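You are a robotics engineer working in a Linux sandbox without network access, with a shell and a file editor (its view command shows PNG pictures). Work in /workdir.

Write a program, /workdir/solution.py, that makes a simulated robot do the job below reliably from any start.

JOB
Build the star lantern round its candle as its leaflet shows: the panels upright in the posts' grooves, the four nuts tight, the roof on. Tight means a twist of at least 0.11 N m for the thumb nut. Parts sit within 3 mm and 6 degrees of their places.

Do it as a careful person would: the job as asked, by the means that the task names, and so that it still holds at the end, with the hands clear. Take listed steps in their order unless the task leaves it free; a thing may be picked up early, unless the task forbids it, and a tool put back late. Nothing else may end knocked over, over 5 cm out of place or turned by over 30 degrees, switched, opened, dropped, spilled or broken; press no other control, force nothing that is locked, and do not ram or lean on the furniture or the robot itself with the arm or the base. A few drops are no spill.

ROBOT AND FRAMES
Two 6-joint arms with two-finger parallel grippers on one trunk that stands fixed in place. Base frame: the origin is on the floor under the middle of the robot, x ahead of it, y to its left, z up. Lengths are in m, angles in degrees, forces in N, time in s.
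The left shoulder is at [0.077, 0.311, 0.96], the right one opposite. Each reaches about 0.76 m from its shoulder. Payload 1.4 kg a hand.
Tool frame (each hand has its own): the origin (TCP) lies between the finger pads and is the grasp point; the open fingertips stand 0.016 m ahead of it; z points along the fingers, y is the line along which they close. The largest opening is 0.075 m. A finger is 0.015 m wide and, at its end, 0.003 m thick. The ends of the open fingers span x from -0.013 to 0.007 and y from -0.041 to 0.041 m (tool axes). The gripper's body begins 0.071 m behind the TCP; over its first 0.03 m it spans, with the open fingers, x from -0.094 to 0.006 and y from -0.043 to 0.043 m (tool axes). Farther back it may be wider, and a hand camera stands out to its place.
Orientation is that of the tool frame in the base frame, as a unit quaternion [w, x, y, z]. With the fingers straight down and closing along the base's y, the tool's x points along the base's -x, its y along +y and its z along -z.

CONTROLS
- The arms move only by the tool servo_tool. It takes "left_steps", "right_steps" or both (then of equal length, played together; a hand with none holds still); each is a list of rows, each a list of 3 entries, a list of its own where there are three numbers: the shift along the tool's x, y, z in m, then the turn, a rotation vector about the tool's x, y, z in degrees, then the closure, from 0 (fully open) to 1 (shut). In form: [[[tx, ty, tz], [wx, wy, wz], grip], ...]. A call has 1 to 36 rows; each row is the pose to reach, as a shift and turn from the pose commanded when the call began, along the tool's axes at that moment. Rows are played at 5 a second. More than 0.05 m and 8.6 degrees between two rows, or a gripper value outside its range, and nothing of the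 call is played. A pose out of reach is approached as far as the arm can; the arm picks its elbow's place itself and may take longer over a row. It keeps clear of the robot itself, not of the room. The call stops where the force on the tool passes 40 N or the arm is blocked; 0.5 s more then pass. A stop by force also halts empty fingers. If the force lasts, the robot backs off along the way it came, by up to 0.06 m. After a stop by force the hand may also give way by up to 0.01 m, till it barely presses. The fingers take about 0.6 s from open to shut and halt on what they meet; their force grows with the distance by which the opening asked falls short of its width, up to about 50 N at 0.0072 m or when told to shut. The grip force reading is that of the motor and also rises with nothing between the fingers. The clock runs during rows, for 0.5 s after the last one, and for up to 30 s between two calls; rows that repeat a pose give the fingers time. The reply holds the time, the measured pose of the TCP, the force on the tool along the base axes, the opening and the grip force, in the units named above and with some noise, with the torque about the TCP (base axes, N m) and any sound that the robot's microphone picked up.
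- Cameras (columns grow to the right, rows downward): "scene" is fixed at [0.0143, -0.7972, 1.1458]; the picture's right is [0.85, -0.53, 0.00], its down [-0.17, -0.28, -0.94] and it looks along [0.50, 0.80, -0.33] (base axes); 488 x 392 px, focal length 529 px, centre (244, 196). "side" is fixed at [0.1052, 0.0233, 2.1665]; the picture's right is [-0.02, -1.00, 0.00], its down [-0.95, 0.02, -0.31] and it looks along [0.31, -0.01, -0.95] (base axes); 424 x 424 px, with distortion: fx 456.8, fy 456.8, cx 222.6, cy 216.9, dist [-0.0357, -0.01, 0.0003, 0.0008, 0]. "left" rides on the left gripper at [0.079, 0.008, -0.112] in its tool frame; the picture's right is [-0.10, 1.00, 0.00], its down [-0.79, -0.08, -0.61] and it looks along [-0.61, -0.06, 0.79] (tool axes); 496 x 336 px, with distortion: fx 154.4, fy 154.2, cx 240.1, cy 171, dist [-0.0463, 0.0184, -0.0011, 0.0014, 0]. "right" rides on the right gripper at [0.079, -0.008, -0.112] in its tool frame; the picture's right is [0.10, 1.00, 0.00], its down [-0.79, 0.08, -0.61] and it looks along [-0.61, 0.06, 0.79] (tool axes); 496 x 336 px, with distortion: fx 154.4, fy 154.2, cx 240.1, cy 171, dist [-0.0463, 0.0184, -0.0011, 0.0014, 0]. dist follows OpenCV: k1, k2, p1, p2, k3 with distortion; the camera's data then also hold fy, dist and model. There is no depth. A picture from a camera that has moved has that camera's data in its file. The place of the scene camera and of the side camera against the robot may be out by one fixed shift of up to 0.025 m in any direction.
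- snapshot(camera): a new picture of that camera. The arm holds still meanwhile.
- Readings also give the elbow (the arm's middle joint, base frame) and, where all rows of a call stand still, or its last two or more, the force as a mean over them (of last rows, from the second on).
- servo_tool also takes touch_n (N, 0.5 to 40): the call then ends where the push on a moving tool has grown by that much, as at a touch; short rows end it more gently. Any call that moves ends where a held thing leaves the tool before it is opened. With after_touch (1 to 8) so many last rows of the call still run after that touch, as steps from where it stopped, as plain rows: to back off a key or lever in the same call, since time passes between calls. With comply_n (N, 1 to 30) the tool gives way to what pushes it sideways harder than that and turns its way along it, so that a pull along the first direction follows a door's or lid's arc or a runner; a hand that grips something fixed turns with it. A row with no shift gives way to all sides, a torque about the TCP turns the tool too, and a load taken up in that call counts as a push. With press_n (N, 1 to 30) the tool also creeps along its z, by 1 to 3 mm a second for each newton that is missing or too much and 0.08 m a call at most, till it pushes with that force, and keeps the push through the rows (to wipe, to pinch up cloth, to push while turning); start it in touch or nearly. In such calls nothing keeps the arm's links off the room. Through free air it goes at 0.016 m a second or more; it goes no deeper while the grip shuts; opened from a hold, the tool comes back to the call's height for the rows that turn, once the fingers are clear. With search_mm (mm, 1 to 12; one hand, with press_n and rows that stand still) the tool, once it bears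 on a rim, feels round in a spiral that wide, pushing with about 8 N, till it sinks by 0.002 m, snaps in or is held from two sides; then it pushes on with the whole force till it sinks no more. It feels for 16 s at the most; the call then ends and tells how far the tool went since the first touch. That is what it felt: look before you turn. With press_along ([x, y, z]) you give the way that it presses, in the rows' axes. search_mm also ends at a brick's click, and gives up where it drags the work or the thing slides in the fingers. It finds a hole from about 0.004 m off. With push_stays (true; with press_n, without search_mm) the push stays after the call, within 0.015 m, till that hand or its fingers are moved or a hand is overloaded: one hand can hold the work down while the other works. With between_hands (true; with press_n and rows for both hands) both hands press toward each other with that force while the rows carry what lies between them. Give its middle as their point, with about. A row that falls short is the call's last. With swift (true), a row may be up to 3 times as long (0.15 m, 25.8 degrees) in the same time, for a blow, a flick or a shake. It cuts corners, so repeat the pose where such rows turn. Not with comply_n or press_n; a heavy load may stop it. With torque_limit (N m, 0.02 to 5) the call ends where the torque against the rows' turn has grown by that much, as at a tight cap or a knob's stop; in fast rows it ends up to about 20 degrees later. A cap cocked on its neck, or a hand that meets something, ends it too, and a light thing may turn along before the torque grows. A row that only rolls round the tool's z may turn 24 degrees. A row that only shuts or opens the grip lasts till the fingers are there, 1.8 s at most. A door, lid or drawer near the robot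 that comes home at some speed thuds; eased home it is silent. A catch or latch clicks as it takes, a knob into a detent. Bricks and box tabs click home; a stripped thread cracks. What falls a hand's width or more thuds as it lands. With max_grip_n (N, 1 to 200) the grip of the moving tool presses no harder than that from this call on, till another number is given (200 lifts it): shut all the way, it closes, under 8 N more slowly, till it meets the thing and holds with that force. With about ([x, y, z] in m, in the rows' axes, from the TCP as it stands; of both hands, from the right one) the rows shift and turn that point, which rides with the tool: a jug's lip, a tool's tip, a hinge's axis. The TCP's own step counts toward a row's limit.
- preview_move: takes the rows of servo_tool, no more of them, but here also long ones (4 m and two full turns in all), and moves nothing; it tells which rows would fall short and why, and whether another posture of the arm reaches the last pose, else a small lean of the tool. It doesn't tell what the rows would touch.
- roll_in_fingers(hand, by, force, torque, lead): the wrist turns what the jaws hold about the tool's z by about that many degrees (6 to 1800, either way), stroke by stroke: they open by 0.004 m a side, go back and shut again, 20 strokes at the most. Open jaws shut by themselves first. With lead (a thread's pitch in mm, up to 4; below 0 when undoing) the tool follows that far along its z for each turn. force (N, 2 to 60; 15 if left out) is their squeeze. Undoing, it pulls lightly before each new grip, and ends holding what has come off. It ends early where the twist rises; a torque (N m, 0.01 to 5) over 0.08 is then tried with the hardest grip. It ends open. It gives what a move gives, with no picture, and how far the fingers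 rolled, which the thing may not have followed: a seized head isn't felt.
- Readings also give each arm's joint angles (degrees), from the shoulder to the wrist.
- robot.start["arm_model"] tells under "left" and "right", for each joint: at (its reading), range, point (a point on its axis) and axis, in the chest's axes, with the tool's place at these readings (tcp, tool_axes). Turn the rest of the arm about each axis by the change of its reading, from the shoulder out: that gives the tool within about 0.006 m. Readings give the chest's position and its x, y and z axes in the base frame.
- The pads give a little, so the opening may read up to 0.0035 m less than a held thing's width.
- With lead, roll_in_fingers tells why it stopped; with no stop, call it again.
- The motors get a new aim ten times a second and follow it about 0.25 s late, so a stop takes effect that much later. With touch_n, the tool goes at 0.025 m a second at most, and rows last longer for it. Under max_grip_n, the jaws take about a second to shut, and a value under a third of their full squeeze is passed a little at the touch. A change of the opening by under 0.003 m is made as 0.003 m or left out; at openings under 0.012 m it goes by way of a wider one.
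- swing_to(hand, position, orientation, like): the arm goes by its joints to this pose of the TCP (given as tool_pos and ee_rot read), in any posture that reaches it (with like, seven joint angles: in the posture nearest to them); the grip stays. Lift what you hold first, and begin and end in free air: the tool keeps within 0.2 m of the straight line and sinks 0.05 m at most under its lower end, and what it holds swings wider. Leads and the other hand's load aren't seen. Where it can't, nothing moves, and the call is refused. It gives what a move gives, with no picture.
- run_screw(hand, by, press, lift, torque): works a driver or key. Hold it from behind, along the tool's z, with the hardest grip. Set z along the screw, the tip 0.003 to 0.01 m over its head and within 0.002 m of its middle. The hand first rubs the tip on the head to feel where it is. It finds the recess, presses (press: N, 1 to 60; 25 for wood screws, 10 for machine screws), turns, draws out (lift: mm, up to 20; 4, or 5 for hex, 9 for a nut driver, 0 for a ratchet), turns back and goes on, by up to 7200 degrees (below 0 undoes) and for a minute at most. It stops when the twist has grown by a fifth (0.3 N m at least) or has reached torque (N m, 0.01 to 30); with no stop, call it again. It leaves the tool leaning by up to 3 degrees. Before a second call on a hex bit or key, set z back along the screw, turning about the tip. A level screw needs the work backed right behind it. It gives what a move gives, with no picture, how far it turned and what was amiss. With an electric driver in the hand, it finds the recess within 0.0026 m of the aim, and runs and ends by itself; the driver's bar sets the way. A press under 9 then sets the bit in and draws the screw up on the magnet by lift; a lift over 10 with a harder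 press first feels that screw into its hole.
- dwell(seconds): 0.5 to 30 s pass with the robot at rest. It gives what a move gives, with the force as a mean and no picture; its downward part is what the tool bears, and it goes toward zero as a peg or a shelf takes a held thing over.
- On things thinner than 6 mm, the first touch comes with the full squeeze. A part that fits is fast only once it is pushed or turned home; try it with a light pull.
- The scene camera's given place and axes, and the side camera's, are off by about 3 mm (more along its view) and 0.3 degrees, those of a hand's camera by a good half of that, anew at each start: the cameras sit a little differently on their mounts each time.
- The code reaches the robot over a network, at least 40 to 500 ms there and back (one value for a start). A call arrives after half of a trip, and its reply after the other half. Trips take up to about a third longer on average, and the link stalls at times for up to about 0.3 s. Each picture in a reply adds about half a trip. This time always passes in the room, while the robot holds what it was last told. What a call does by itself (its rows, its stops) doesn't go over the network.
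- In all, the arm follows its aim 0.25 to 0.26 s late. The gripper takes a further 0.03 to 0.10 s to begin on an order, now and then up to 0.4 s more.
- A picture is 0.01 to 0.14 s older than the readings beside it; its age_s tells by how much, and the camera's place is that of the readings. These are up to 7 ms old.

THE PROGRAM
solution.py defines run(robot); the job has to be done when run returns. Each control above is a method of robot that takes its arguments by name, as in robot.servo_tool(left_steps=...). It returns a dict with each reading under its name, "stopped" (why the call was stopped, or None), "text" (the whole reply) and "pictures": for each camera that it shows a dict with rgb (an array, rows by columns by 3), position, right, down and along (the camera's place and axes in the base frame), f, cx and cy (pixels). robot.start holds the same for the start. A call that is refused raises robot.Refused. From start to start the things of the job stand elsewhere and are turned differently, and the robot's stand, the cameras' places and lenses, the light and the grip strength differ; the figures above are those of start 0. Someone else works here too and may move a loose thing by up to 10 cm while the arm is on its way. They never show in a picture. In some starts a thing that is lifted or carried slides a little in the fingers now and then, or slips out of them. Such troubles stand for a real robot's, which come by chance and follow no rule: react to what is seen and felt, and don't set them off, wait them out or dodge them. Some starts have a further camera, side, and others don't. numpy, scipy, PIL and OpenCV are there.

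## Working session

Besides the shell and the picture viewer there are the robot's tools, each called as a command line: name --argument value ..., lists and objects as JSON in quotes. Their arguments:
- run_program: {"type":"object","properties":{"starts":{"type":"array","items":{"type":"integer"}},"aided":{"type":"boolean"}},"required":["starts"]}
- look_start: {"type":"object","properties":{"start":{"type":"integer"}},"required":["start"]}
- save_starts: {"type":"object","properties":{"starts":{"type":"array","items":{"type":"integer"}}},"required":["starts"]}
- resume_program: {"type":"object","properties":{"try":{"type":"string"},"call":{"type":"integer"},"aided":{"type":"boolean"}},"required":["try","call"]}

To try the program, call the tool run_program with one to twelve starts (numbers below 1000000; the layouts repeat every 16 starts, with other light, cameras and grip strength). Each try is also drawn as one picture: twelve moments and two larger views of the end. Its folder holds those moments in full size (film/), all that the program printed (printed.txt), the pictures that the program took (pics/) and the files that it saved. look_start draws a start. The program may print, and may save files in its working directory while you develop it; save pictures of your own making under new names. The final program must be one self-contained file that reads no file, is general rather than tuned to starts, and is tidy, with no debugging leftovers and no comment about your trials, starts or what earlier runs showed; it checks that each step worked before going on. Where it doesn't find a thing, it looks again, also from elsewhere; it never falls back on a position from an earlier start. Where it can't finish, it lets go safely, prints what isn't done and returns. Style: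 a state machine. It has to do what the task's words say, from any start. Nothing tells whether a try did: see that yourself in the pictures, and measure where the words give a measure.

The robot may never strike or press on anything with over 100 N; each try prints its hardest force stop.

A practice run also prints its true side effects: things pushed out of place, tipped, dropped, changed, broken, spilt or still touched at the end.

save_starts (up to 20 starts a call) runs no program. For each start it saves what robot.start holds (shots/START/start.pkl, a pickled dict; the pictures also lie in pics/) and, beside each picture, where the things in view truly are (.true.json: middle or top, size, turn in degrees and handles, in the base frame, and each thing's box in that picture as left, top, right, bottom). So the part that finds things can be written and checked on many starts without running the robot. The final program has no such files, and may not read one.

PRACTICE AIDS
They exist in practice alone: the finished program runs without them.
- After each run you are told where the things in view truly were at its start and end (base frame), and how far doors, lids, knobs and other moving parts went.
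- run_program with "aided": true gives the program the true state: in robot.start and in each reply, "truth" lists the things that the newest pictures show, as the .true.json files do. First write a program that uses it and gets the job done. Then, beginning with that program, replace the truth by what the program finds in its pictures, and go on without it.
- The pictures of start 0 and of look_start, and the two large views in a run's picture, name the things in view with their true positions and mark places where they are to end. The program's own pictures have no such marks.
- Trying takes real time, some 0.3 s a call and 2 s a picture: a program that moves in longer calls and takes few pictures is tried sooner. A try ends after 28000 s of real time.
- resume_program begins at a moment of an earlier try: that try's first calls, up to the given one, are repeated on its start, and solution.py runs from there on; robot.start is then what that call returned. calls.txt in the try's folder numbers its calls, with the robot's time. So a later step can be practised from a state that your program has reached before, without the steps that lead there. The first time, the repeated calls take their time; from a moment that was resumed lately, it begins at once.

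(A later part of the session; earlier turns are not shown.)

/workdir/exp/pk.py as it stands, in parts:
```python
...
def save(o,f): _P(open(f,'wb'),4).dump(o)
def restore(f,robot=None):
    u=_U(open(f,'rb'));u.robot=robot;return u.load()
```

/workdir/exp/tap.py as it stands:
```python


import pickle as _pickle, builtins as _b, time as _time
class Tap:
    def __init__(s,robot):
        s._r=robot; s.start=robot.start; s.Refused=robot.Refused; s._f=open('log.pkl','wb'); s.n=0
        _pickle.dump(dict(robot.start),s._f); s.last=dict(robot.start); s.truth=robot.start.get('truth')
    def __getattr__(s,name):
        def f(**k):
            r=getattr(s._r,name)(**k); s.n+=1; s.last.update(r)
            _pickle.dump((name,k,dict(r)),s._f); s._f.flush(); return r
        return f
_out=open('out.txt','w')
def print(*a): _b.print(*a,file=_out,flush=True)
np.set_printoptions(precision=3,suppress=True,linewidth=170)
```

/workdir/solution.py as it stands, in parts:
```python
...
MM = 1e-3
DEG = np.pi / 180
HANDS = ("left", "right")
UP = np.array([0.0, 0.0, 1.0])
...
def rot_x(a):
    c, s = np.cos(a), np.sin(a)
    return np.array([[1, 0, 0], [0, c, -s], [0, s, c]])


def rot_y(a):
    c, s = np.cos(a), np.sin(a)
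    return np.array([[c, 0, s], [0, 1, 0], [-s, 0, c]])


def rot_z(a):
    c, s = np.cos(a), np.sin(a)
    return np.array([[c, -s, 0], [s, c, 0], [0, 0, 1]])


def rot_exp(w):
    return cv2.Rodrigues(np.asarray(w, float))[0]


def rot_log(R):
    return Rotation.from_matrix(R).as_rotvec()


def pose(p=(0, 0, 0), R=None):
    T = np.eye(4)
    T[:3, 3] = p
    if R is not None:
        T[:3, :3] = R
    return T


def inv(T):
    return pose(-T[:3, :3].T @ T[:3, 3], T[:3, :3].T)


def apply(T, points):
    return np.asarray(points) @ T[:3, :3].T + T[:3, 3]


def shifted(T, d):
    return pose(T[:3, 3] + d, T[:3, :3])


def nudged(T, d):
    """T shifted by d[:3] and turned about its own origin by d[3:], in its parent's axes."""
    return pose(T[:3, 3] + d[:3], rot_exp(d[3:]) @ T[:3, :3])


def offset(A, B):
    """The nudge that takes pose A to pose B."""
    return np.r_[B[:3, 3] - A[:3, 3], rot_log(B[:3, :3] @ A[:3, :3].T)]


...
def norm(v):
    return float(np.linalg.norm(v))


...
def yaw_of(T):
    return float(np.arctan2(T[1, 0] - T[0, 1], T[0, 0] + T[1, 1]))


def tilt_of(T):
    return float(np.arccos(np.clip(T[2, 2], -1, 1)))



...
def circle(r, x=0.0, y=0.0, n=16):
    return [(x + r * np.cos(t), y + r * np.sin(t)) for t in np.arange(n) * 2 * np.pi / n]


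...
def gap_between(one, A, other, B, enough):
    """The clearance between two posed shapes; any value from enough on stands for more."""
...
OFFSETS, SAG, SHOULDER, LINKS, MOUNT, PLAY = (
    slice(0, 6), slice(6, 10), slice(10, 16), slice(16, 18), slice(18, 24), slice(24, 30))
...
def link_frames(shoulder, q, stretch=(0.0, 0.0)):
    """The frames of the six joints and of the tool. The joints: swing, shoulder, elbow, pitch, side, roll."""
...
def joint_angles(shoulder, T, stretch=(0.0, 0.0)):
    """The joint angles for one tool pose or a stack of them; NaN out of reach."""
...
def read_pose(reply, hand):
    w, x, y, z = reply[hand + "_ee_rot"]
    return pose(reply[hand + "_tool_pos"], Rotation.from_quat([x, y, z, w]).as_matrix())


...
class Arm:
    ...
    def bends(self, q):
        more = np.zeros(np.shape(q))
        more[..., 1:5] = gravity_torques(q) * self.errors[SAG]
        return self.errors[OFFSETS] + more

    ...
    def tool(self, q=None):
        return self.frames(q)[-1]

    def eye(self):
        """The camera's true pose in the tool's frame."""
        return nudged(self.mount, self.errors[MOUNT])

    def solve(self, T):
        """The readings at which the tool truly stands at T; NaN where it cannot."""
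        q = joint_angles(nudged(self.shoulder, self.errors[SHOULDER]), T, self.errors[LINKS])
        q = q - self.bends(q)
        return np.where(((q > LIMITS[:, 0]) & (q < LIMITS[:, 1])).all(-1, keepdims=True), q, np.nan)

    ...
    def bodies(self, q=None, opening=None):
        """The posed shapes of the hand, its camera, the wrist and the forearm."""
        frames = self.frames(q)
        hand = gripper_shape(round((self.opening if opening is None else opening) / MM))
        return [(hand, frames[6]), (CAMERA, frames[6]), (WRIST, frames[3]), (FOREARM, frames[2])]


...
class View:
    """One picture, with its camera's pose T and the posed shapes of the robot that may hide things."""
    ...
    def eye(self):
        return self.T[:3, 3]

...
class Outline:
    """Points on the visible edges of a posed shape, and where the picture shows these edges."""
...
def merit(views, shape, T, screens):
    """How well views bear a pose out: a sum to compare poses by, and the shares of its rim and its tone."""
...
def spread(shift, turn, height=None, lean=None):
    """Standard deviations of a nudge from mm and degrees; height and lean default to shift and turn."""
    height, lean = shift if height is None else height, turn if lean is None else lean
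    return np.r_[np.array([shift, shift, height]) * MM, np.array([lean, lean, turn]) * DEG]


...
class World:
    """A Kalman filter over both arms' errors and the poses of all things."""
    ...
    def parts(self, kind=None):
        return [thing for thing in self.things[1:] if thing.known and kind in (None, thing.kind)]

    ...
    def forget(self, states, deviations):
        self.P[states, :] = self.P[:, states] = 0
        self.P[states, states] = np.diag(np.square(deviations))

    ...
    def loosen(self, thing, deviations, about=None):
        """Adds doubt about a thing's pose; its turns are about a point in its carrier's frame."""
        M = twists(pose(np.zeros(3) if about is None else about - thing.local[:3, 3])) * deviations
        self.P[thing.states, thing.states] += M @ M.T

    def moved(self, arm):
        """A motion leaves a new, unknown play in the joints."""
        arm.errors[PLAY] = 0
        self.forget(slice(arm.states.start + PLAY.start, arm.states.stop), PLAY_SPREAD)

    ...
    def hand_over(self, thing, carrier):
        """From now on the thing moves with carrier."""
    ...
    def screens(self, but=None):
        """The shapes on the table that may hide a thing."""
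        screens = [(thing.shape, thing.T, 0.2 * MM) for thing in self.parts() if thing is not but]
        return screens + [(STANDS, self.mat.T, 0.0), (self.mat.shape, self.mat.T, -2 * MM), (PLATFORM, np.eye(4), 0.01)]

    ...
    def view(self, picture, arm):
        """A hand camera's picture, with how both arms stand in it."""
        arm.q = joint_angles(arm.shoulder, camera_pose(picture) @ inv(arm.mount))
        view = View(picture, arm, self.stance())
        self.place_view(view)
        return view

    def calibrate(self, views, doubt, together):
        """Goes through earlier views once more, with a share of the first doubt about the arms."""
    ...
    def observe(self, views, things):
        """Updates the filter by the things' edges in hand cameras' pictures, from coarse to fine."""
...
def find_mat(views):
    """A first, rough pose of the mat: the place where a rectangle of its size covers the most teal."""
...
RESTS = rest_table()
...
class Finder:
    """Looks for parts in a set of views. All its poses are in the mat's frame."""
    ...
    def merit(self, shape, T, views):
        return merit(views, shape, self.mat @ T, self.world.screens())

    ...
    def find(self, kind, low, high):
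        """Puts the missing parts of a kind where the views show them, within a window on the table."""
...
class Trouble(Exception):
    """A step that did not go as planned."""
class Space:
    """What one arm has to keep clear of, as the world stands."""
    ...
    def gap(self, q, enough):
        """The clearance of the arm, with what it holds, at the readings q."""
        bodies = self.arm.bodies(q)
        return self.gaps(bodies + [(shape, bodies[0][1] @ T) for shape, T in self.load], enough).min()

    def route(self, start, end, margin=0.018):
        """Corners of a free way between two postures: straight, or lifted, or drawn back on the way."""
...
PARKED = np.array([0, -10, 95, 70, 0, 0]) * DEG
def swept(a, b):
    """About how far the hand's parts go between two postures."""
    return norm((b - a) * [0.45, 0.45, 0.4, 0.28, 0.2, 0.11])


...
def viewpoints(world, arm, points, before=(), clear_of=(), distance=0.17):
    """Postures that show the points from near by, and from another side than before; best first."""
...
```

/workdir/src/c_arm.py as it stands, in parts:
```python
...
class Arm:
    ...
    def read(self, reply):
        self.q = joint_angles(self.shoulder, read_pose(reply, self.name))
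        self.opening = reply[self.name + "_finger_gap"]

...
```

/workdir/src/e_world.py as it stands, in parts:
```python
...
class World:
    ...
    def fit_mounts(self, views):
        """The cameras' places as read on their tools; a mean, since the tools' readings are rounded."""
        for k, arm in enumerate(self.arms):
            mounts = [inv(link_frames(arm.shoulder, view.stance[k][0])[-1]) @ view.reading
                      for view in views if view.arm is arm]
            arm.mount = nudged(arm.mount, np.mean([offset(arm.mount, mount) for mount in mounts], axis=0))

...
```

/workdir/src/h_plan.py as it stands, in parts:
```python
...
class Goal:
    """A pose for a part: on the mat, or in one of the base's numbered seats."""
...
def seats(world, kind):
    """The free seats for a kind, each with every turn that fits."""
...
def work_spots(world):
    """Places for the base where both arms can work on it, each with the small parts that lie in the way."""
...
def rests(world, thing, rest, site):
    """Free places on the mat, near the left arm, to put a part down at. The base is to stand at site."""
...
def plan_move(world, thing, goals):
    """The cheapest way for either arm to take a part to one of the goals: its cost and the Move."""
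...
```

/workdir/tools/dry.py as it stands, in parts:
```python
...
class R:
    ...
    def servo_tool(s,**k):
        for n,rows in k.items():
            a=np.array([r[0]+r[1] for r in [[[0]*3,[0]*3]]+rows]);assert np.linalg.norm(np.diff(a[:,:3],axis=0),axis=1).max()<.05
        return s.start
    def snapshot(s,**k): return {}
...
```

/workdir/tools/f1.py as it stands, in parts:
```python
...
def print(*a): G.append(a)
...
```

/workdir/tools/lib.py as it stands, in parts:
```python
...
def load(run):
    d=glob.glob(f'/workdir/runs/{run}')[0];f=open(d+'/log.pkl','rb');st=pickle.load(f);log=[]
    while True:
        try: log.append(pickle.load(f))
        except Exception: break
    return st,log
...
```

```bash
cd /workdir && python - <<'E'
exec(open('tools/lib.py').read())
st,log=load('009_start19')
for n,k,r in log[:3]:
    print(n,{a:b for a,b in r.items() if a not in('pictures','truth','text')}); print(r['text'][:1500] if n!='snapshot' else r['text'][:300])
st,log=load('006_start19')
print([k for k in st]); print(st['truth'][:2])
E
cat runs/009_start19/printed.txt | head; cat tools/ld.py
```

```text
servo_tool {'stopped': None, 't': 74.5, 'left_tool_pos': [0.4196, 0.0628, 0.9679], 'left_ee_rot': [0.233, 0.266, 0.933, -0.062], 'left_contact_force': [-2.5, 1.4, -1.0], 'left_moment': [-0.01, 0.05, -0.04], 'left_finger_gap': 0.075, 'left_grip_force': 0.1, 'left_joint angles': [33.8, 18.9, 0.0, 86.9, 46.4, 91.5, 1.6], 'left_elbow': [0.1479, 0.2411, 1.21], 'right_tool_pos': [0.3356, -0.2756, 1.0646], 'right_ee_rot': [0.215, -0.046, 0.975, 0.011], 'right_contact_force': [-0.3, -0.4, -1.0], 'right_moment': [0.01, 0.01, 0.03], 'right_finger_gap': 0.075, 'right_grip_force': 0.1, 'right_joint angles': [4.9, -9.5, 0.0, 94.6, 70.0, 89.7, -0.4], 'right_elbow': [0.0369, -0.302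, 1.2202], "left joints allow a turn about the tool's z of": [120.0, -120.0], 'chest position': [-0.0001, -0.0002, 0.9599], 'chest axes': [[1.0, 0.0, 0.0], [0.0, 1.0, 0.0], [0.0, 0.0, 1.0]]}
t: 74.5
left_tool_pos: [0.4196, 0.0628, 0.9679]
left_ee_rot: [0.233, 0.266, 0.933, -0.062]
left_contact_force: [-2.5, 1.4, -1.0]
left_moment: [-0.01, 0.05, -0.04]
left_finger_gap: 0.075
left_grip_force: 0.1
left_joint angles: [33.8, 18.9, 0.0, 86.9, 46.4, 91.5, 1.6]
left_elbow: [0.1479, 0.2411, 1.21]
right_tool_pos: [0.3356, -0.2756, 1.0646]
right_ee_rot: [0.215, -0.046, 0.975, 0.011]
right_contact_force: [-0.3, -0.4, -1.0]
right_moment: [0.01, 0.01, 0.03]
right_finger_gap: 0.075
right_grip_force: 0.1
right_joint angles: [4.9, -9.5, 0.0, 94.6, 70.0, 89.7, -0.4]
right_elbow: [0.0369, -0.302, 1.2202]
left joints allow a turn about the tool's z of: [120.0, -120.0]
chest position: [-0.0001, -0.0002, 0.9599]
chest axes: [[1.0, 0.0, 0.0], [0.0, 1.0, 0.0], [0.0, 0.0, 1.0]]
servo_tool {'stopped': None, 't': 76.9, 'left_tool_pos': [0.4224, 0.0586, 0.9683], 'left_ee_rot': [0.236, 0.266, 0.933, -0.059], 'left_contact_force': [-1.3, 0.7, 0.1], 'left_moment': [-0.04, 0.02, -0.08], 'left_finger_gap': 0.075, 'left_grip_force': 0.1, 'left_joint angles': [34.2, 19.7, 0.0, 85.7, 46.5, 92.0, 1.9], 'left_elbow': [0.1501, 0.2388, 1.2081], 'right_tool_pos': [0.3356, -0.2755, 1.0647], 'right_ee_rot': [0.215, -0.046, 0.975, 0.011], 'right_contact_force': [-0.5, 0.3, -0.7], 'right_moment': [0.01, -0.01, 0.06], 'right_finger_gap': 0.075, 'right_grip_force': 0.0, 'right_joint angles': [4.9, -9.5, 0.0, 94.6, 70.0, 89.7, -0.4], 'right_elbow': [0.0369, -0.302, 1.2202], "left joints allow a turn about the tool's z of": [120.0, -120.0], 'chest position': [-0.0001, -0.0002, 0.9599], 'chest axes': [[1.0, 0.0, 0.0], [0.0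, 1.0, 0.0], [0.0, 0.0, 1.0]]}
t: 76.9
left_tool_pos: [0.4224, 0.0586, 0.9683]
left_ee_rot: [0.236, 0.266, 0.933, -0.059]
left_contact_force: [-1.3, 0.7, 0.1]
left_moment: [-0.04, 0.02, -0.08]
left_finger_gap: 0.075
left_grip_force: 0.1
left_joint angles: [34.2, 19.7, 0.0, 85.7, 46.5, 92.0, 1.9]
left_elbow: [0.1501, 0.2388, 1.2081]
right_tool_pos: [0.3356, -0.2755, 1.0647]
right_ee_rot: [0.215, -0.046, 0.975, 0.011]
right_contact_force: [-0.5, 0.3, -0.7]
right_moment: [0.01, -0.01, 0.06]
right_finger_gap: 0.075
right_grip_force: 0.0
right_joint angles: [4.9, -9.5, 0.0, 94.6, 70.0, 89.7, -0.4]
right_elbow: [0.0369, -0.302, 1.2202]
left joints allow a turn about the tool's z of: [120.0, -120.0]
chest position: [-0.0001, -0.0002, 0.9599]
chest axes: [[1.0, 0.0, 0.0], [0.0, 1.0, 0.0], [0.0, 0.0, 1.0]]
snapshot {'stopped': None, 'taken': ''}
taken
['stopped', 'text', 't', 'left_tool_pos', 'left_ee_rot', 'left_contact_force', 'left_moment', 'left_finger_gap', 'left_grip_force', 'left_joint angles', 'left_elbow', 'right_tool_pos', 'right_ee_rot', 'right_contact_force', 'right_moment', 'right_finger_gap', 'right_grip_force', 'right_joint angles', 'right_elbow', 'chest position', 'chest axes', 'truth', 'pictures', 'arm_model']
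[{'name': 'lantern base', 'centre': [0.522, 0.017, 0.807], 'size': [0.12, 0.12, 0.116], 'yaw': -17.0, 'tilt': 0, 'foot_top_z': [0.749, 0.865]}, {'name': 'candle cup', 'centre': [0.299, 0.091, 0.755], 'size': [0.04, 0.04, 0.016], 'yaw': -144.0, 'tilt': 24, 'foot_top_z': [0.736, 0.773]}]
import pickle,numpy as np,cv2
def pics(run):
    st,log=pickle.load(open(f'/workdir/runs/{run}/log.pkl','rb'))
    out=[];last=st
    for l in log:
        r=l[2]
        if l[0]=='snapshot':
            c=l[1]['camera']; out.append(dict(cam=c,pic=r['pictures'][c],r=last,truth=r.get('truth'),cmd=l[4]))
        else: last=r
    return st,out
def sheet(ims,cols,out,sc=1,labels=None):
    ims=[cv2.resize(i,None,fx=sc,fy=sc,interpolation=cv2.INTER_CUBIC) if sc!=1 else i.copy() for i in ims]
    h=max(i.shape[0] for i in ims);w=max(i.shape[1] for i in ims)
    W=np.zeros((h*((len(ims)+cols-1)//cols),w*cols,3),np.uint8)
    for k,i in enumerate(ims):
        i=np.ascontiguousarray(i)
        if labels is not None: cv2.putText(i,str(labels[k]),(3,14),0,0.5,(255,255,0),1)
        W[k//cols*h:k//cols*h+i.shape[0],k%cols*w:k%cols*w+i.shape[1]]=i
    cv2.imwrite(out,W[:,:,::-1])
```

```bash
cd /workdir && cat > src/i_rig.py <<'E'


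# ---------------------------------------------------------------- moving and looking

# A fading shake of the joints frees them of their friction, so that they come to rest on their aim.
SHAKE = np.array([0.5, 0.6, -0.6, 0.5, 0.3, 0.45]) * DEG
FADE = np.r_[np.linspace(1.4, 0.3, 14), 0]
FULL, GENTLE, UPRIGHT, STILL = np.array([[1] * 6, [0.55, 0.8, 0.8, 0.8, 0.7, 0.8], [0, 0.8, 0.8, 0.8, 0, 0], [0] * 6])


class Rig:
    """The robot's controls, in terms of true poses. It keeps the world up to date."""

    def __init__(self, robot, world):
        self.robot, self.world = robot, world

    def note(self, reply):
        for arm in self.world.arms:
            arm.read(reply)
        return reply

    def play(self, arm, qs, **options):
        """Commands the postures one by one. A stop raises Trouble."""
        for first in range(0, len(qs), 36):
            aims = [link_frames(arm.shoulder, q)[-1] for q in qs[first:first + 36]]
            steps = [inv(arm.aim) @ T for T in aims]
            rows = [[D[:3, 3].tolist(), (rot_log(D[:3, :3]) / DEG).tolist(), arm.closure] for D in steps]
            reply = self.note(self.robot.servo_tool(**{arm.name + "_steps": rows}, **options))
            short = reply["stopped"] or any("reach" in key for key in reply)
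            arm.aim = read_pose(reply, arm.name) if short else aims[-1]
            if short:
                raise Trouble(f"the {arm.name} arm stopped: {reply['stopped']}")

    @staticmethod
    def commanded(arm):
        return joint_angles(arm.shoulder, arm.aim)

    def aimed(self, arm):
        """The true pose that the tool is told to take."""
        return arm.tool(self.commanded(arm))

    @staticmethod
    def posture(arm, T):
        q = joint_angles(nudged(arm.shoulder, arm.errors[SHOULDER]), T, arm.errors[LINKS])
        if np.isnan(q).any():
            raise Trouble("out of reach")
        return q - arm.bends(q)

    @staticmethod
    def glide(arm, a, b):
        """Postures from one to another that start and end softly."""
        poses = [link_frames(arm.shoulder, q)[-1] for q in np.linspace(a, b, 9)]
        steps = np.array([offset(A, B) for A, B in zip(poses, poses[1:])])
        longest = max(np.linalg.norm(steps[:, :3], axis=1).max() / 0.045, np.linalg.norm(steps[:, 3:], axis=1).max() / 0.14)
        u = np.linspace(0, 1, int(12 * longest * (1.3 if arm.width else 1)) + 3)[1:, None]
        return list(a + u * u * (3 - 2 * u) * (b - a))

    def travel(self, arm, q):
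        """Takes a free way to a posture, and tells whether there was one."""
        if swept(q, self.commanded(arm)) < MM:
            return True
        way = Space(self.world, arm).route(arm.q, q)
        if way is not None:
            self.world.moved(arm)
            self.play(arm, [row for a, b in zip([self.commanded(arm)] + way, way) for row in self.glide(arm, a, b) + [b]])
        return way is not None

    def line(self, arm, T, shake=STILL, step=5 * MM):
        """Goes straight to a pose, shaking the joints by the given shares on the way and at its end."""
        now = self.aimed(arm)
        d = offset(now, T)
        count = int(max(norm(d[:3]), 0.1 * norm(d[3:])) / step) + 1
        qs = [self.posture(arm, nudged(now, d * k / count)) for k in range(1, count + 1)]
        sizes = np.r_[np.ones(max(count - 4, 0)), FADE] if shake.any() else np.zeros(count + 1)
        qs += qs[-1:] * (len(sizes) - count)
        self.world.moved(arm)
        self.play(arm, qs + np.outer(sizes * (-1) ** np.arange(len(sizes)), shake * SHAKE))

    def fingers(self, arm, opening):
        arm.closure, arm.width = 1 - opening / 0.075, 0.0
        self.play(arm, [self.commanded(arm)])

    def grip(self, arm, force):
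        arm.closure = 1.0
        self.play(arm, [self.commanded(arm)] * 2, max_grip_n=force)
        arm.width = max(arm.opening, 0.1 * MM)

    def snap(self, arm):
        return self.world.view(self.robot.snapshot(camera=arm.name)["pictures"][arm.name], arm)

    def look(self, *arms):
        views = [self.snap(arm) for arm in arms]
        self.world.observe(views, [self.world.mat] + self.world.parts())
        return views
E
cat > src/j_job.py <<'E'


# ---------------------------------------------------------------- the job

STEPS = ("cup", "candle", "post", "panel", "frame", "nut", "roof")
FINDING = ("panel", "roof", "base", "frame", "post", "candle", "cup", "nut")
SQUEEZE = {"base": 200, "cup": 15, "candle": 15, "post": 25, "panel": 25, "frame": 40, "nut": 15, "roof": 20}

# The right arm's first looks: a point on the mat in mm, the tool's tilt, side lean and roll, the camera's height.
FIRST_LOOKS = ((-130, -110, 0, 0, 0, 0.97), (-120, -330, -5, 0, 0, 0.96), (-20, -330, 15, 0, 80, 0.97),
               (40, -260, 20, 0, 0, 0.96), (-20, -200, 15, 0, -80, 0.96), (40, -40, 20, 0, 0, 0.96),
               (-60, -20, 10, 15, 50, 0.95), (-100, -200, 10, -15, -40, 0.95))


def landmarks(shape, T):
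    return apply(T, shape.tips[::max(len(shape.tips) // 8, 1)])


class Job:
    """The state machine. Each state is a method that returns the name of the next one."""

    def __init__(self, robot):
        self.world = World(robot.start)
        self.rig = Rig(robot, self.world)
        self.site = self.thing = self.move = None

    # ---- helpers

    def park(self, arm):
        if not self.rig.travel(arm, PARKED - np.r_[arm.side * 5 * DEG, np.zeros(5)]):
            raise Trouble(f"the {arm.name} arm finds no way back")

    def reach(self, arm, T, later=()):
        """Takes an arm to a pose. The other one gives way, also for the poses that come later."""
        other, qs = self.world.other(arm), [self.rig.posture(arm, each) for each in (T, *later)]
        near = any(gap_between(*body, *part, 0.04) < 0.04 for q in qs for body in arm.bodies(q) for part in other.bodies())
        if near or not self.rig.travel(arm, qs[0]):
            self.park(other)
            if not self.rig.travel(arm, qs[0]):
                raise Trouble("there is no free way")

    def gaze(self, arm, points, before=(), busy=(), distance=0.16):
        """Turns an arm's camera to the points, and tells whether it could."""
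        qs = itertools.islice(viewpoints(self.world, arm, points, before, busy, distance), 5)
        return any(self.rig.travel(arm, q) for q in qs)

    def nearest_arm(self, point):
        return min(self.world.arms, key=lambda arm: norm(arm.shoulder[:3, 3] - point))

    def confirm(self, thing, views):
        _, edges, tones = merit(views, thing.shape, thing.T, self.world.screens(thing))
        if edges + tones < 0.6:
            raise Trouble(f"the {thing.kind} is not where it was")

    # ---- states

    def survey(self):
        """Looks over the mat with both hands, learns the arms' errors, and finds the parts."""
        world, rig, pictures = self.world, self.rig, self.rig.robot.start["pictures"]
        views = [world.view(pictures[arm.name], arm) for arm in world.arms]
        fixed = [View(picture) for name, picture in pictures.items() if name not in HANDS]
        world.put(world.mat, find_mat(views + fixed), spread(15, 2, 5, 0.001))
        self.park(world.arms[0])
        for arm in world.arms[::-1]:
            for x, y, tilt, side, roll, height in FIRST_LOOKS:
                point = apply(world.mat.T, np.array([x, -arm.side * y, 0]) * MM)
                heading = np.arctan2(*(point - arm.shoulder[:3, 3])[1::-1])
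                for more in range(0, 40, 5):
                    R = (rot_z(heading) @ rot_y(np.pi - (tilt + more) * DEG)
                         @ rot_x(-arm.side * side * DEG) @ rot_z(-arm.side * roll * DEG))
                    ray, mount = R @ [-0.3, 0, 0.95], R @ arm.mount[:3, 3]
                    q = arm.solve(pose(point - (point[2] - mount[2] - height) / ray[2] * ray - mount, R))
                    if not np.isnan(q[0]) and Space(world, arm).gap(q, 0.03) > 0.029 and rig.travel(arm, q):
                        views.append(rig.snap(arm))
                        break
            self.park(arm)
        world.fit_mounts(views)
        world.calibrate(views, 1, together=True)
        world.calibrate(views, 0.1, together=False)
        finder = Finder(world, views[2:])
        for kind in FINDING:
            finder.find(kind, (-0.212, -0.56), (0.18, 0.56))
        world.calibrate(views, 0.1, together=False)
        return "choose"

    def choose(self):
        """Picks the next part: first what it takes to get the base within reach, then by the leaflet."""
        world = self.world
        if self.site is None:
            self.site, self.in_the_way = work_spots(world)[0]
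        if self.in_the_way:
            self.thing = self.in_the_way[0]
        elif not world.parts("cup")[0].seat == 0 and norm((world.base.T - self.site.T)[:2, 3]) > 0.012:
            self.thing = world.base
        else:
            kind = next((kind for kind in STEPS if seats(world, kind)), None)
            if kind is None:
                return "finish"
            loose = [thing for thing in world.parts(kind) if thing.seat is None]
            self.thing = min(loose, key=lambda thing: norm(thing.middle - world.arms[0].shoulder[:3, 3]))
        return "inspect"

    def inspect(self):
        """Looks at the part from two sides, and settles how it lies."""
        world, thing, views = self.world, self.thing, []
        arm = self.nearest_arm(thing.middle)
        self.park(world.other(arm))
        for _ in range(2):
            if self.gaze(arm, landmarks(thing.shape, thing.T), [view.eye for view in views], distance=0.14):
                views += self.rig.look(arm)
        if thing.kind in ("post", "cup", "nut"):
            middle = apply(thing.local, thing.shape.centre)[:2]
            thing.local = None
            Finder(world, views).find(thing.kind, middle - 0.03, middle + 0.03)
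            if not thing.known:
                raise Trouble("lost")
        return "plan"

    def plan(self):
        world, thing = self.world, self.thing
        if thing is world.base:
            choices = [[Goal(world.mat, self.site.local @ pose(R=rot_z(k * np.pi / 2))) for k in range(4)]]
        else:
            choices = [] if thing in self.in_the_way else [seats(world, thing.kind)]
            choices += [rests(world, thing, rest, self.site.local) for rest, _ in RESTS[thing.kind]]
        for goals in choices:
            self.move = plan_move(world, thing, goals)[1] if goals else None
            if self.move:
                return "take"
        raise Trouble(f"no way to move the {thing.kind}")

    def take(self):
        world, rig, move = self.world, self.rig, self.move
        arm, thing = move.arm, move.thing
        T = thing.T @ move.taken
        rig.fingers(arm, move.opening)
        self.reach(arm, shifted(T, -T[:3, 2] * BACK), [T])
        self.confirm(thing, rig.look(arm))
        for _ in range(3):
            rig.line(arm, thing.T @ move.taken, GENTLE)
            rig.look(arm)
            miss = (inv(thing.T @ move.taken) @ arm.tool())[:3, 3]
            if (np.abs(miss) < np.array([1.5, 1.5, 1.5]) * MM).all():
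                break
        rig.grip(arm, SQUEEZE[thing.kind])
        if abs(arm.width - move.width) > 4 * MM:
            raise Trouble(f"the {thing.kind} is not in the fingers")
        world.hand_over(thing, arm)
        pinch = apply(thing.local, apply(move.held, move.pinch))
        turn = rot_log(move.held[:3, :3].T @ thing.local[:3, :3].T) * [1, 0, 1]
        thing.local = pose(pinch * [1, 0, 1], rot_exp(turn)) @ shifted(thing.local, -pinch)
        world.forget(thing.states, np.zeros(6))
        world.loosen(thing, np.r_[np.array([1, 0.3, 1]) * MM, np.array([0.7, 3, 0.7]) * DEG], pinch)
        rig.line(arm, shifted(rig.aimed(arm), UP * (move.lift + 4 * MM)), step=4 * MM)
        self.confirm(thing, rig.look(arm))
        return "carry"

    def holding(self, high):
        """The tool's pose that has the part by so much over its goal."""
        return shifted(self.move.goal.T, UP * high) @ inv(self.move.thing.local)

    def carry(self):
        move = self.move
        self.reach(move.arm, self.holding(move.rise), [self.holding(0)])
        return "put" if move.goal.seat is None else "insert"

    def put(self):
        rig, move = self.rig, self.move
        rig.look(move.arm)
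        rig.line(move.arm, self.holding(-1 * MM), GENTLE, 3 * MM)
        return "release"

    def align(self, high, eyes, tolerance):
        """Steers the part to a height over its seat, by sight."""
        rig, move = self.rig, self.move
        for _ in range(8):
            rig.line(move.arm, self.holding(high), FULL)
            self.confirm(move.thing, rig.look(*eyes))
            miss = offset(shifted(move.goal.T, UP * high), move.thing.T)
            if norm(miss[:2]) < tolerance and norm(miss[3:]) < 1.0 * DEG:
                return

    def insert(self):
        world, rig, move = self.world, self.rig, self.move
        arm, thing, other = move.arm, move.thing, world.other(move.arm)
        entry = SEATING[thing.kind][1]
        foot = thing.shape.tips[thing.shape.tips[:, 2] < MM]
        points = apply(shifted(move.goal.T, UP * (entry + 4 * MM)), foot[::max(len(foot) // 6, 1)])
        busy = [body for high in (entry + 4 * MM, 0, move.rise) for body in arm.bodies(rig.posture(arm, self.holding(high)))]
        eyes = [arm, other] if self.gaze(other, points, [(self.holding(entry) @ arm.eye())[:3, 3]], busy, 0.14) else [arm]
        world.loosen(thing, np.r_[np.array([1, 0.1, 1]) * MM, np.array([0.3, 2, 0.3]) * DEG], move.pinch)
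        rig.look(*eyes)
        if move.rise > entry + 20 * MM:
            rig.line(arm, self.holding(entry + 20 * MM))
            rig.look(*eyes)
        self.align(entry + 5 * MM, eyes, 0.6 * MM)
        high = entry + 5 * MM
        for lower in np.r_[np.arange(entry - 5 * MM, 4 * MM, -0.025), -1.5 * MM]:
            rig.line(arm, shifted(rig.aimed(arm), UP * (lower - high)), UPRIGHT if high > entry else GENTLE, 3 * MM)
            high = lower
            world.loosen(world.base, spread(0.5, 0.5, 0, 0))
            world.loosen(thing, np.r_[np.array([0.3, 0.1, 0.3]) * MM, np.array([0.3, 1, 0.3]) * DEG], move.pinch)
            rig.look(*eyes)
            if (thing.T - move.goal.T)[2, 3] > max(lower, 0) + 3 * MM:
                raise Trouble(f"the {thing.kind} does not go in")
        return "release"

    def release(self):
        world, rig, move = self.world, self.rig, self.move
        arm, thing = move.arm, move.thing
        world.hand_over(thing, move.goal.carrier)
        rig.fingers(arm, move.parting)
        thing.seat = move.goal.seat
        world.loosen(thing, spread(1, 2, 1, 2))
        if thing in self.in_the_way:
            self.in_the_way.remove(thing)
        rig.line(arm, shifted(rig.aimed(arm), move.retreat), step=7 * MM)
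        self.confirm(thing, rig.look(*world.arms))
        return "choose"

    def finish(self):
        for arm in self.world.arms:
            self.park(arm)
        return None


def run(robot):
    job, state = Job(robot), "survey"
    while state:
        state = getattr(job, state)()
E
cat > exp/dev.py <<'E'


import os as _os, traceback as _tb
_sc=np.array([1e3]*3+[57.3]*3)
_KIND={'lantern base':'base','candle cup':'cup','battery candle':'candle','grooved post':'post','star panel':'panel','top frame':'frame','lantern roof':'roof','thumb nut':'nut'}
_J=[None]
def _f(a,d=1): return '['+' '.join(f'{x:.{d}f}' for x in np.ravel(a))+']'
def _wrap(cls,name,after):
    f=getattr(cls,name)
    def g(self,*a,**k):
        r=f(self,*a,**k);after(self,r,*a,**k);return r
    setattr(cls,name,g)
def _looked(rig,views,*arms):
    j=_J[0];t=j.thing;o=f'   look#{rig.robot.n} {"".join(a.name[0] for a in arms)}'
    if t is not None and t.known:
        o+=' m'+_f(merit(views,t.shape,t.T,j.world.screens(t))[1:],2)+' d'+_f([norm(v.eye-t.middle)*1e3 for v in views],0)
        m=j.move
        if m and m.thing is t:
            if t.carrier is m.arm: o+=' goal'+_f(offset(m.goal.T,t.T)*_sc)+' inhand'+_f(offset(inv(m.held),t.local)*_sc)+f' aim{_f(offset(rig.aimed(m.arm),m.arm.tool())[:3]*1e3)} F{_f(rig.robot.last[m.arm.name+"_contact_force"],0)} gap{m.arm.opening*1e3:.1f}'
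            elif j.state=='take': o+=' grasp'+_f(offset(np.eye(4),inv(t.T@m.taken)@m.arm.tool())*_sc)
            else: o+=' goal'+_f(offset(m.goal.T,t.T)*_sc)
    print(o+' base'+_f(np.r_[j.world.base.local[:3,3]*1e3,np.degrees([yaw_of(j.world.base.local),tilt_of(j.world.base.local)])]) if j.world.base.known else o)
    _keep(j,views)
_shots=[]
def _keep(j,views):
    w=j.world
    for v in views:
        im=cv2.resize(v.rgb,None,fx=2,fy=2,interpolation=cv2.INTER_CUBIC)
        for t in w.parts():
            o=Outline(v,t.shape,t.T,v.screens+w.screens(t),1.5)
            if len(o):
                for uv,d,s in zip(o.uv,o.shift,o.strength):
                    cv2.circle(im,tuple(np.round(((uv+.5)*2-.5)*16).astype(int)),9,(0,255,255) if abs(d)<.7 and s>.1 else (255,0,255),-1,cv2.LINE_AA,4)
        cv2.imwrite(f'v{j.rig.robot.n:04d}{v.arm.name[0]}.jpg',im[...,::-1],[1,88])
_wrap(Rig,'look',_looked)
def drive(robot,job,state,until=lambda j,s:False):
    _J[0]=job;robot.n0=getattr(job,'calls',0);t0=_time.time()
    while state and not until(job,state):
        job.state=state
        if state in('choose','take','carry','insert','release','tighten','screw'):
            job.calls=robot.n;save((job,state),f's{robot.n:04d}.pkl')
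        t=job.thing;o=f'#{robot.n} t={robot.last["t"]:.0f} r={_time.time()-t0:.0f} {state} {t.kind if t else ""}'
        if state=='take':
            m=job.move;P=t.T@m.taken;Q=m.goal.T@m.held
            o+=f' {m.arm.name} seat={m.goal.seat} at{_f(t.middle*1e3,0)} tilt{np.degrees(tilt_of(t.T)):.0f} yaw{np.degrees(yaw_of(t.local)):.0f} tool {np.degrees(np.arccos(-P[2,2])):.0f}/{np.degrees(np.arccos(-Q[2,2])):.0f} slant{np.degrees(norm(offset(m.taken,m.held)[3:])):.0f} open{m.opening*1e3:.0f}'
        print(o)
        try: state=job.step(state) if hasattr(job,'step') else getattr(job,state)()
        except Exception: print(_tb.format_exc()[-900:]);break
    job.calls=robot.n;save((job,state),f's{robot.n:04d}.pkl');print('end',robot.n,state)
def begin(robot):
    robot=Tap(robot)
    if robot.start['t']<0.01: return robot,Job(robot),'survey'
    run,call=open('/workdir/resume.txt').read().split()
    job,state=restore(f'/workdir/runs/{run}/s{int(call):04d}.pkl',robot);robot.n=int(call)
    return robot,job,state
E
cat > exp/r1.py <<'E'
def run(robot):
    robot,job,state=begin(robot)
    drive(robot,job,state,lambda j,s:s=='inspect' and j.thing.kind=='post')
E
cat > mk.sh <<'E'
#!/bin/sh
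cd /workdir; cat src/[a-y]_*.py exp/pk.py exp/tap.py exp/dev.py exp/$1.py > solution.py; python -m py_compile solution.py
E
chmod +x mk.sh; ./mk.sh r1
```

```text
(no output)
```

run_program --starts '[16,25]' --aided true

```text
start 16: the program ran to its end; ended at 267 s after 104 calls; force stops 0; side effects: lantern cup is still touched; picture: runs/010_start16/film.png
truly, at the start (base frame, m): lantern base middle [0.569, -0.149, 0.807], turned -121.0 degrees; candle cup middle [0.43, -0.051, 0.757], turned -159.0 degrees; battery candle middle [0.412, 0.316, 0.769], turned -164.0 degrees; grooved post middle [0.515, 0.16, 0.791], turned -90.0 degrees; star panel middle [0.514, 0.27, 0.793], turned -90.0 degrees; grooved post middle [0.515, 0.1, 0.791], turned 0.0 degrees; star panel middle [0.556, 0.27, 0.793], turned -90.0 degrees; grooved post middle [0.59, 0.16, 0.791], turned -90.0 degrees; star panel middle [0.598, 0.27, 0.793], turned -90.0 degrees; grooved post middle [0.59, 0.1, 0.791], turned -180.0 degrees; star panel middle [0.64, 0.27, 0.793], turned -90.0 degrees; top frame middle [0.605, -0.32, 0.762], turned -90.0 degrees; lantern roof middle [0.43, -0.422, 0.769], turned -155.0 degrees; thumb nut middle [0.44, -0.296, 0.757], turned 120.0 degrees; thumb nut middle [0.46, -0.118, 0.757], turned -100.0 degrees; thumb nut middle [0.459, 0.073, 0.757], turned 152.0 degrees
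truly, at the end (base frame, m): lantern base middle [0.407, 0.084, 0.807], turned -90.0 degrees; candle cup middle [0.403, 0.087, 0.78], turned -163.0 degrees; battery candle middle [0.412, 0.316, 0.769], turned -164.0 degrees; grooved post middle [0.515, 0.16, 0.791], turned -90.0 degrees; star panel middle [0.514, 0.27, 0.793], turned -90.0 degrees; grooved post middle [0.515, 0.1, 0.791], turned 0.0 degrees; star panel middle [0.556, 0.27, 0.793], turned -90.0 degrees; grooved post middle [0.59, 0.16, 0.791], turned -90.0 degrees; star panel middle [0.598, 0.27, 0.793], turned -90.0 degrees; grooved post middle [0.59, 0.1, 0.791], turned 180.0 degrees; star panel middle [0.64, 0.27, 0.793], turned -90.0 degrees; top frame middle [0.605, -0.32, 0.762], turned -90.0 degrees; lantern roof middle [0.43, -0.422, 0.769], turned -156.0 degrees; thumb nut middle [0.44, -0.296, 0.757], turned 120.0 degrees; thumb nut middle [0.46, -0.118, 0.757], turned -100.0 degrees; thumb nut middle [0.414, 0.22, 0.757], turned 178.0 degrees

start 25: the program ran to its end; ended at 322 s after 124 calls; force stops 0; side effects: lantern candle is still touched; picture: runs/010_start25/film.png
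truly, at the start (base frame, m): lantern base middle [0.498, -0.019, 0.807], turned 95.0 degrees; candle cup middle [0.385, -0.02, 0.757], turned -132.0 degrees; battery candle middle [0.438, 0.251, 0.769], turned 114.0 degrees; grooved post middle [0.514, 0.154, 0.791], turned -91.0 degrees; star panel middle [0.515, 0.264, 0.793], turned -91.0 degrees; grooved post middle [0.513, 0.094, 0.791], turned -1.0 degrees; star panel middle [0.557, 0.263, 0.793], turned -91.0 degrees; grooved post middle [0.589, 0.153, 0.791], turned -91.0 degrees; star panel middle [0.599, 0.263, 0.793], turned -91.0 degrees; grooved post middle [0.588, 0.093, 0.791], turned 179.0 degrees; star panel middle [0.641, 0.262, 0.793], turned -91.0 degrees; top frame middle [0.594, -0.327, 0.762], turned -91.0 degrees; lantern roof middle [0.538, -0.2, 0.771], turned -101.0 degrees; thumb nut middle [0.386, -0.326, 0.757], turned -59.0 degrees; thumb nut middle [0.453, -0.156, 0.757], turned 114.0 degrees; thumb nut middle [0.553, 0.091, 0.757], turned -18.0 degrees
truly, at the end (base frame, m): lantern base middle [0.407, 0.089, 0.807], turned 88.0 degrees; candle cup middle [0.407, 0.09, 0.773], turned -114.0 degrees; battery candle middle [0.41, 0.09, 0.798], turned 87.0 degrees; grooved post middle [0.514, 0.154, 0.791], turned -91.0 degrees; star panel middle [0.515, 0.264, 0.793], turned -91.0 degrees; grooved post middle [0.513, 0.094, 0.791], turned -1.0 degrees; star panel middle [0.557, 0.263, 0.793], turned -91.0 degrees; grooved post middle [0.589, 0.153, 0.791], turned -91.0 degrees; star panel middle [0.599, 0.263, 0.793], turned -91.0 degrees; grooved post middle [0.588, 0.093, 0.791], turned 179.0 degrees; star panel middle [0.641, 0.262, 0.793], turned -91.0 degrees; top frame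 middle [0.594, -0.327, 0.762], turned -91.0 degrees; lantern roof middle [0.538, -0.2, 0.771], turned -101.0 degrees; thumb nut middle [0.386, -0.326, 0.757], turned -59.0 degrees; thumb nut middle [0.453, -0.156, 0.757], turned 114.0 degrees; thumb nut middle [0.553, 0.091, 0.757], turned -18.0 degrees
```

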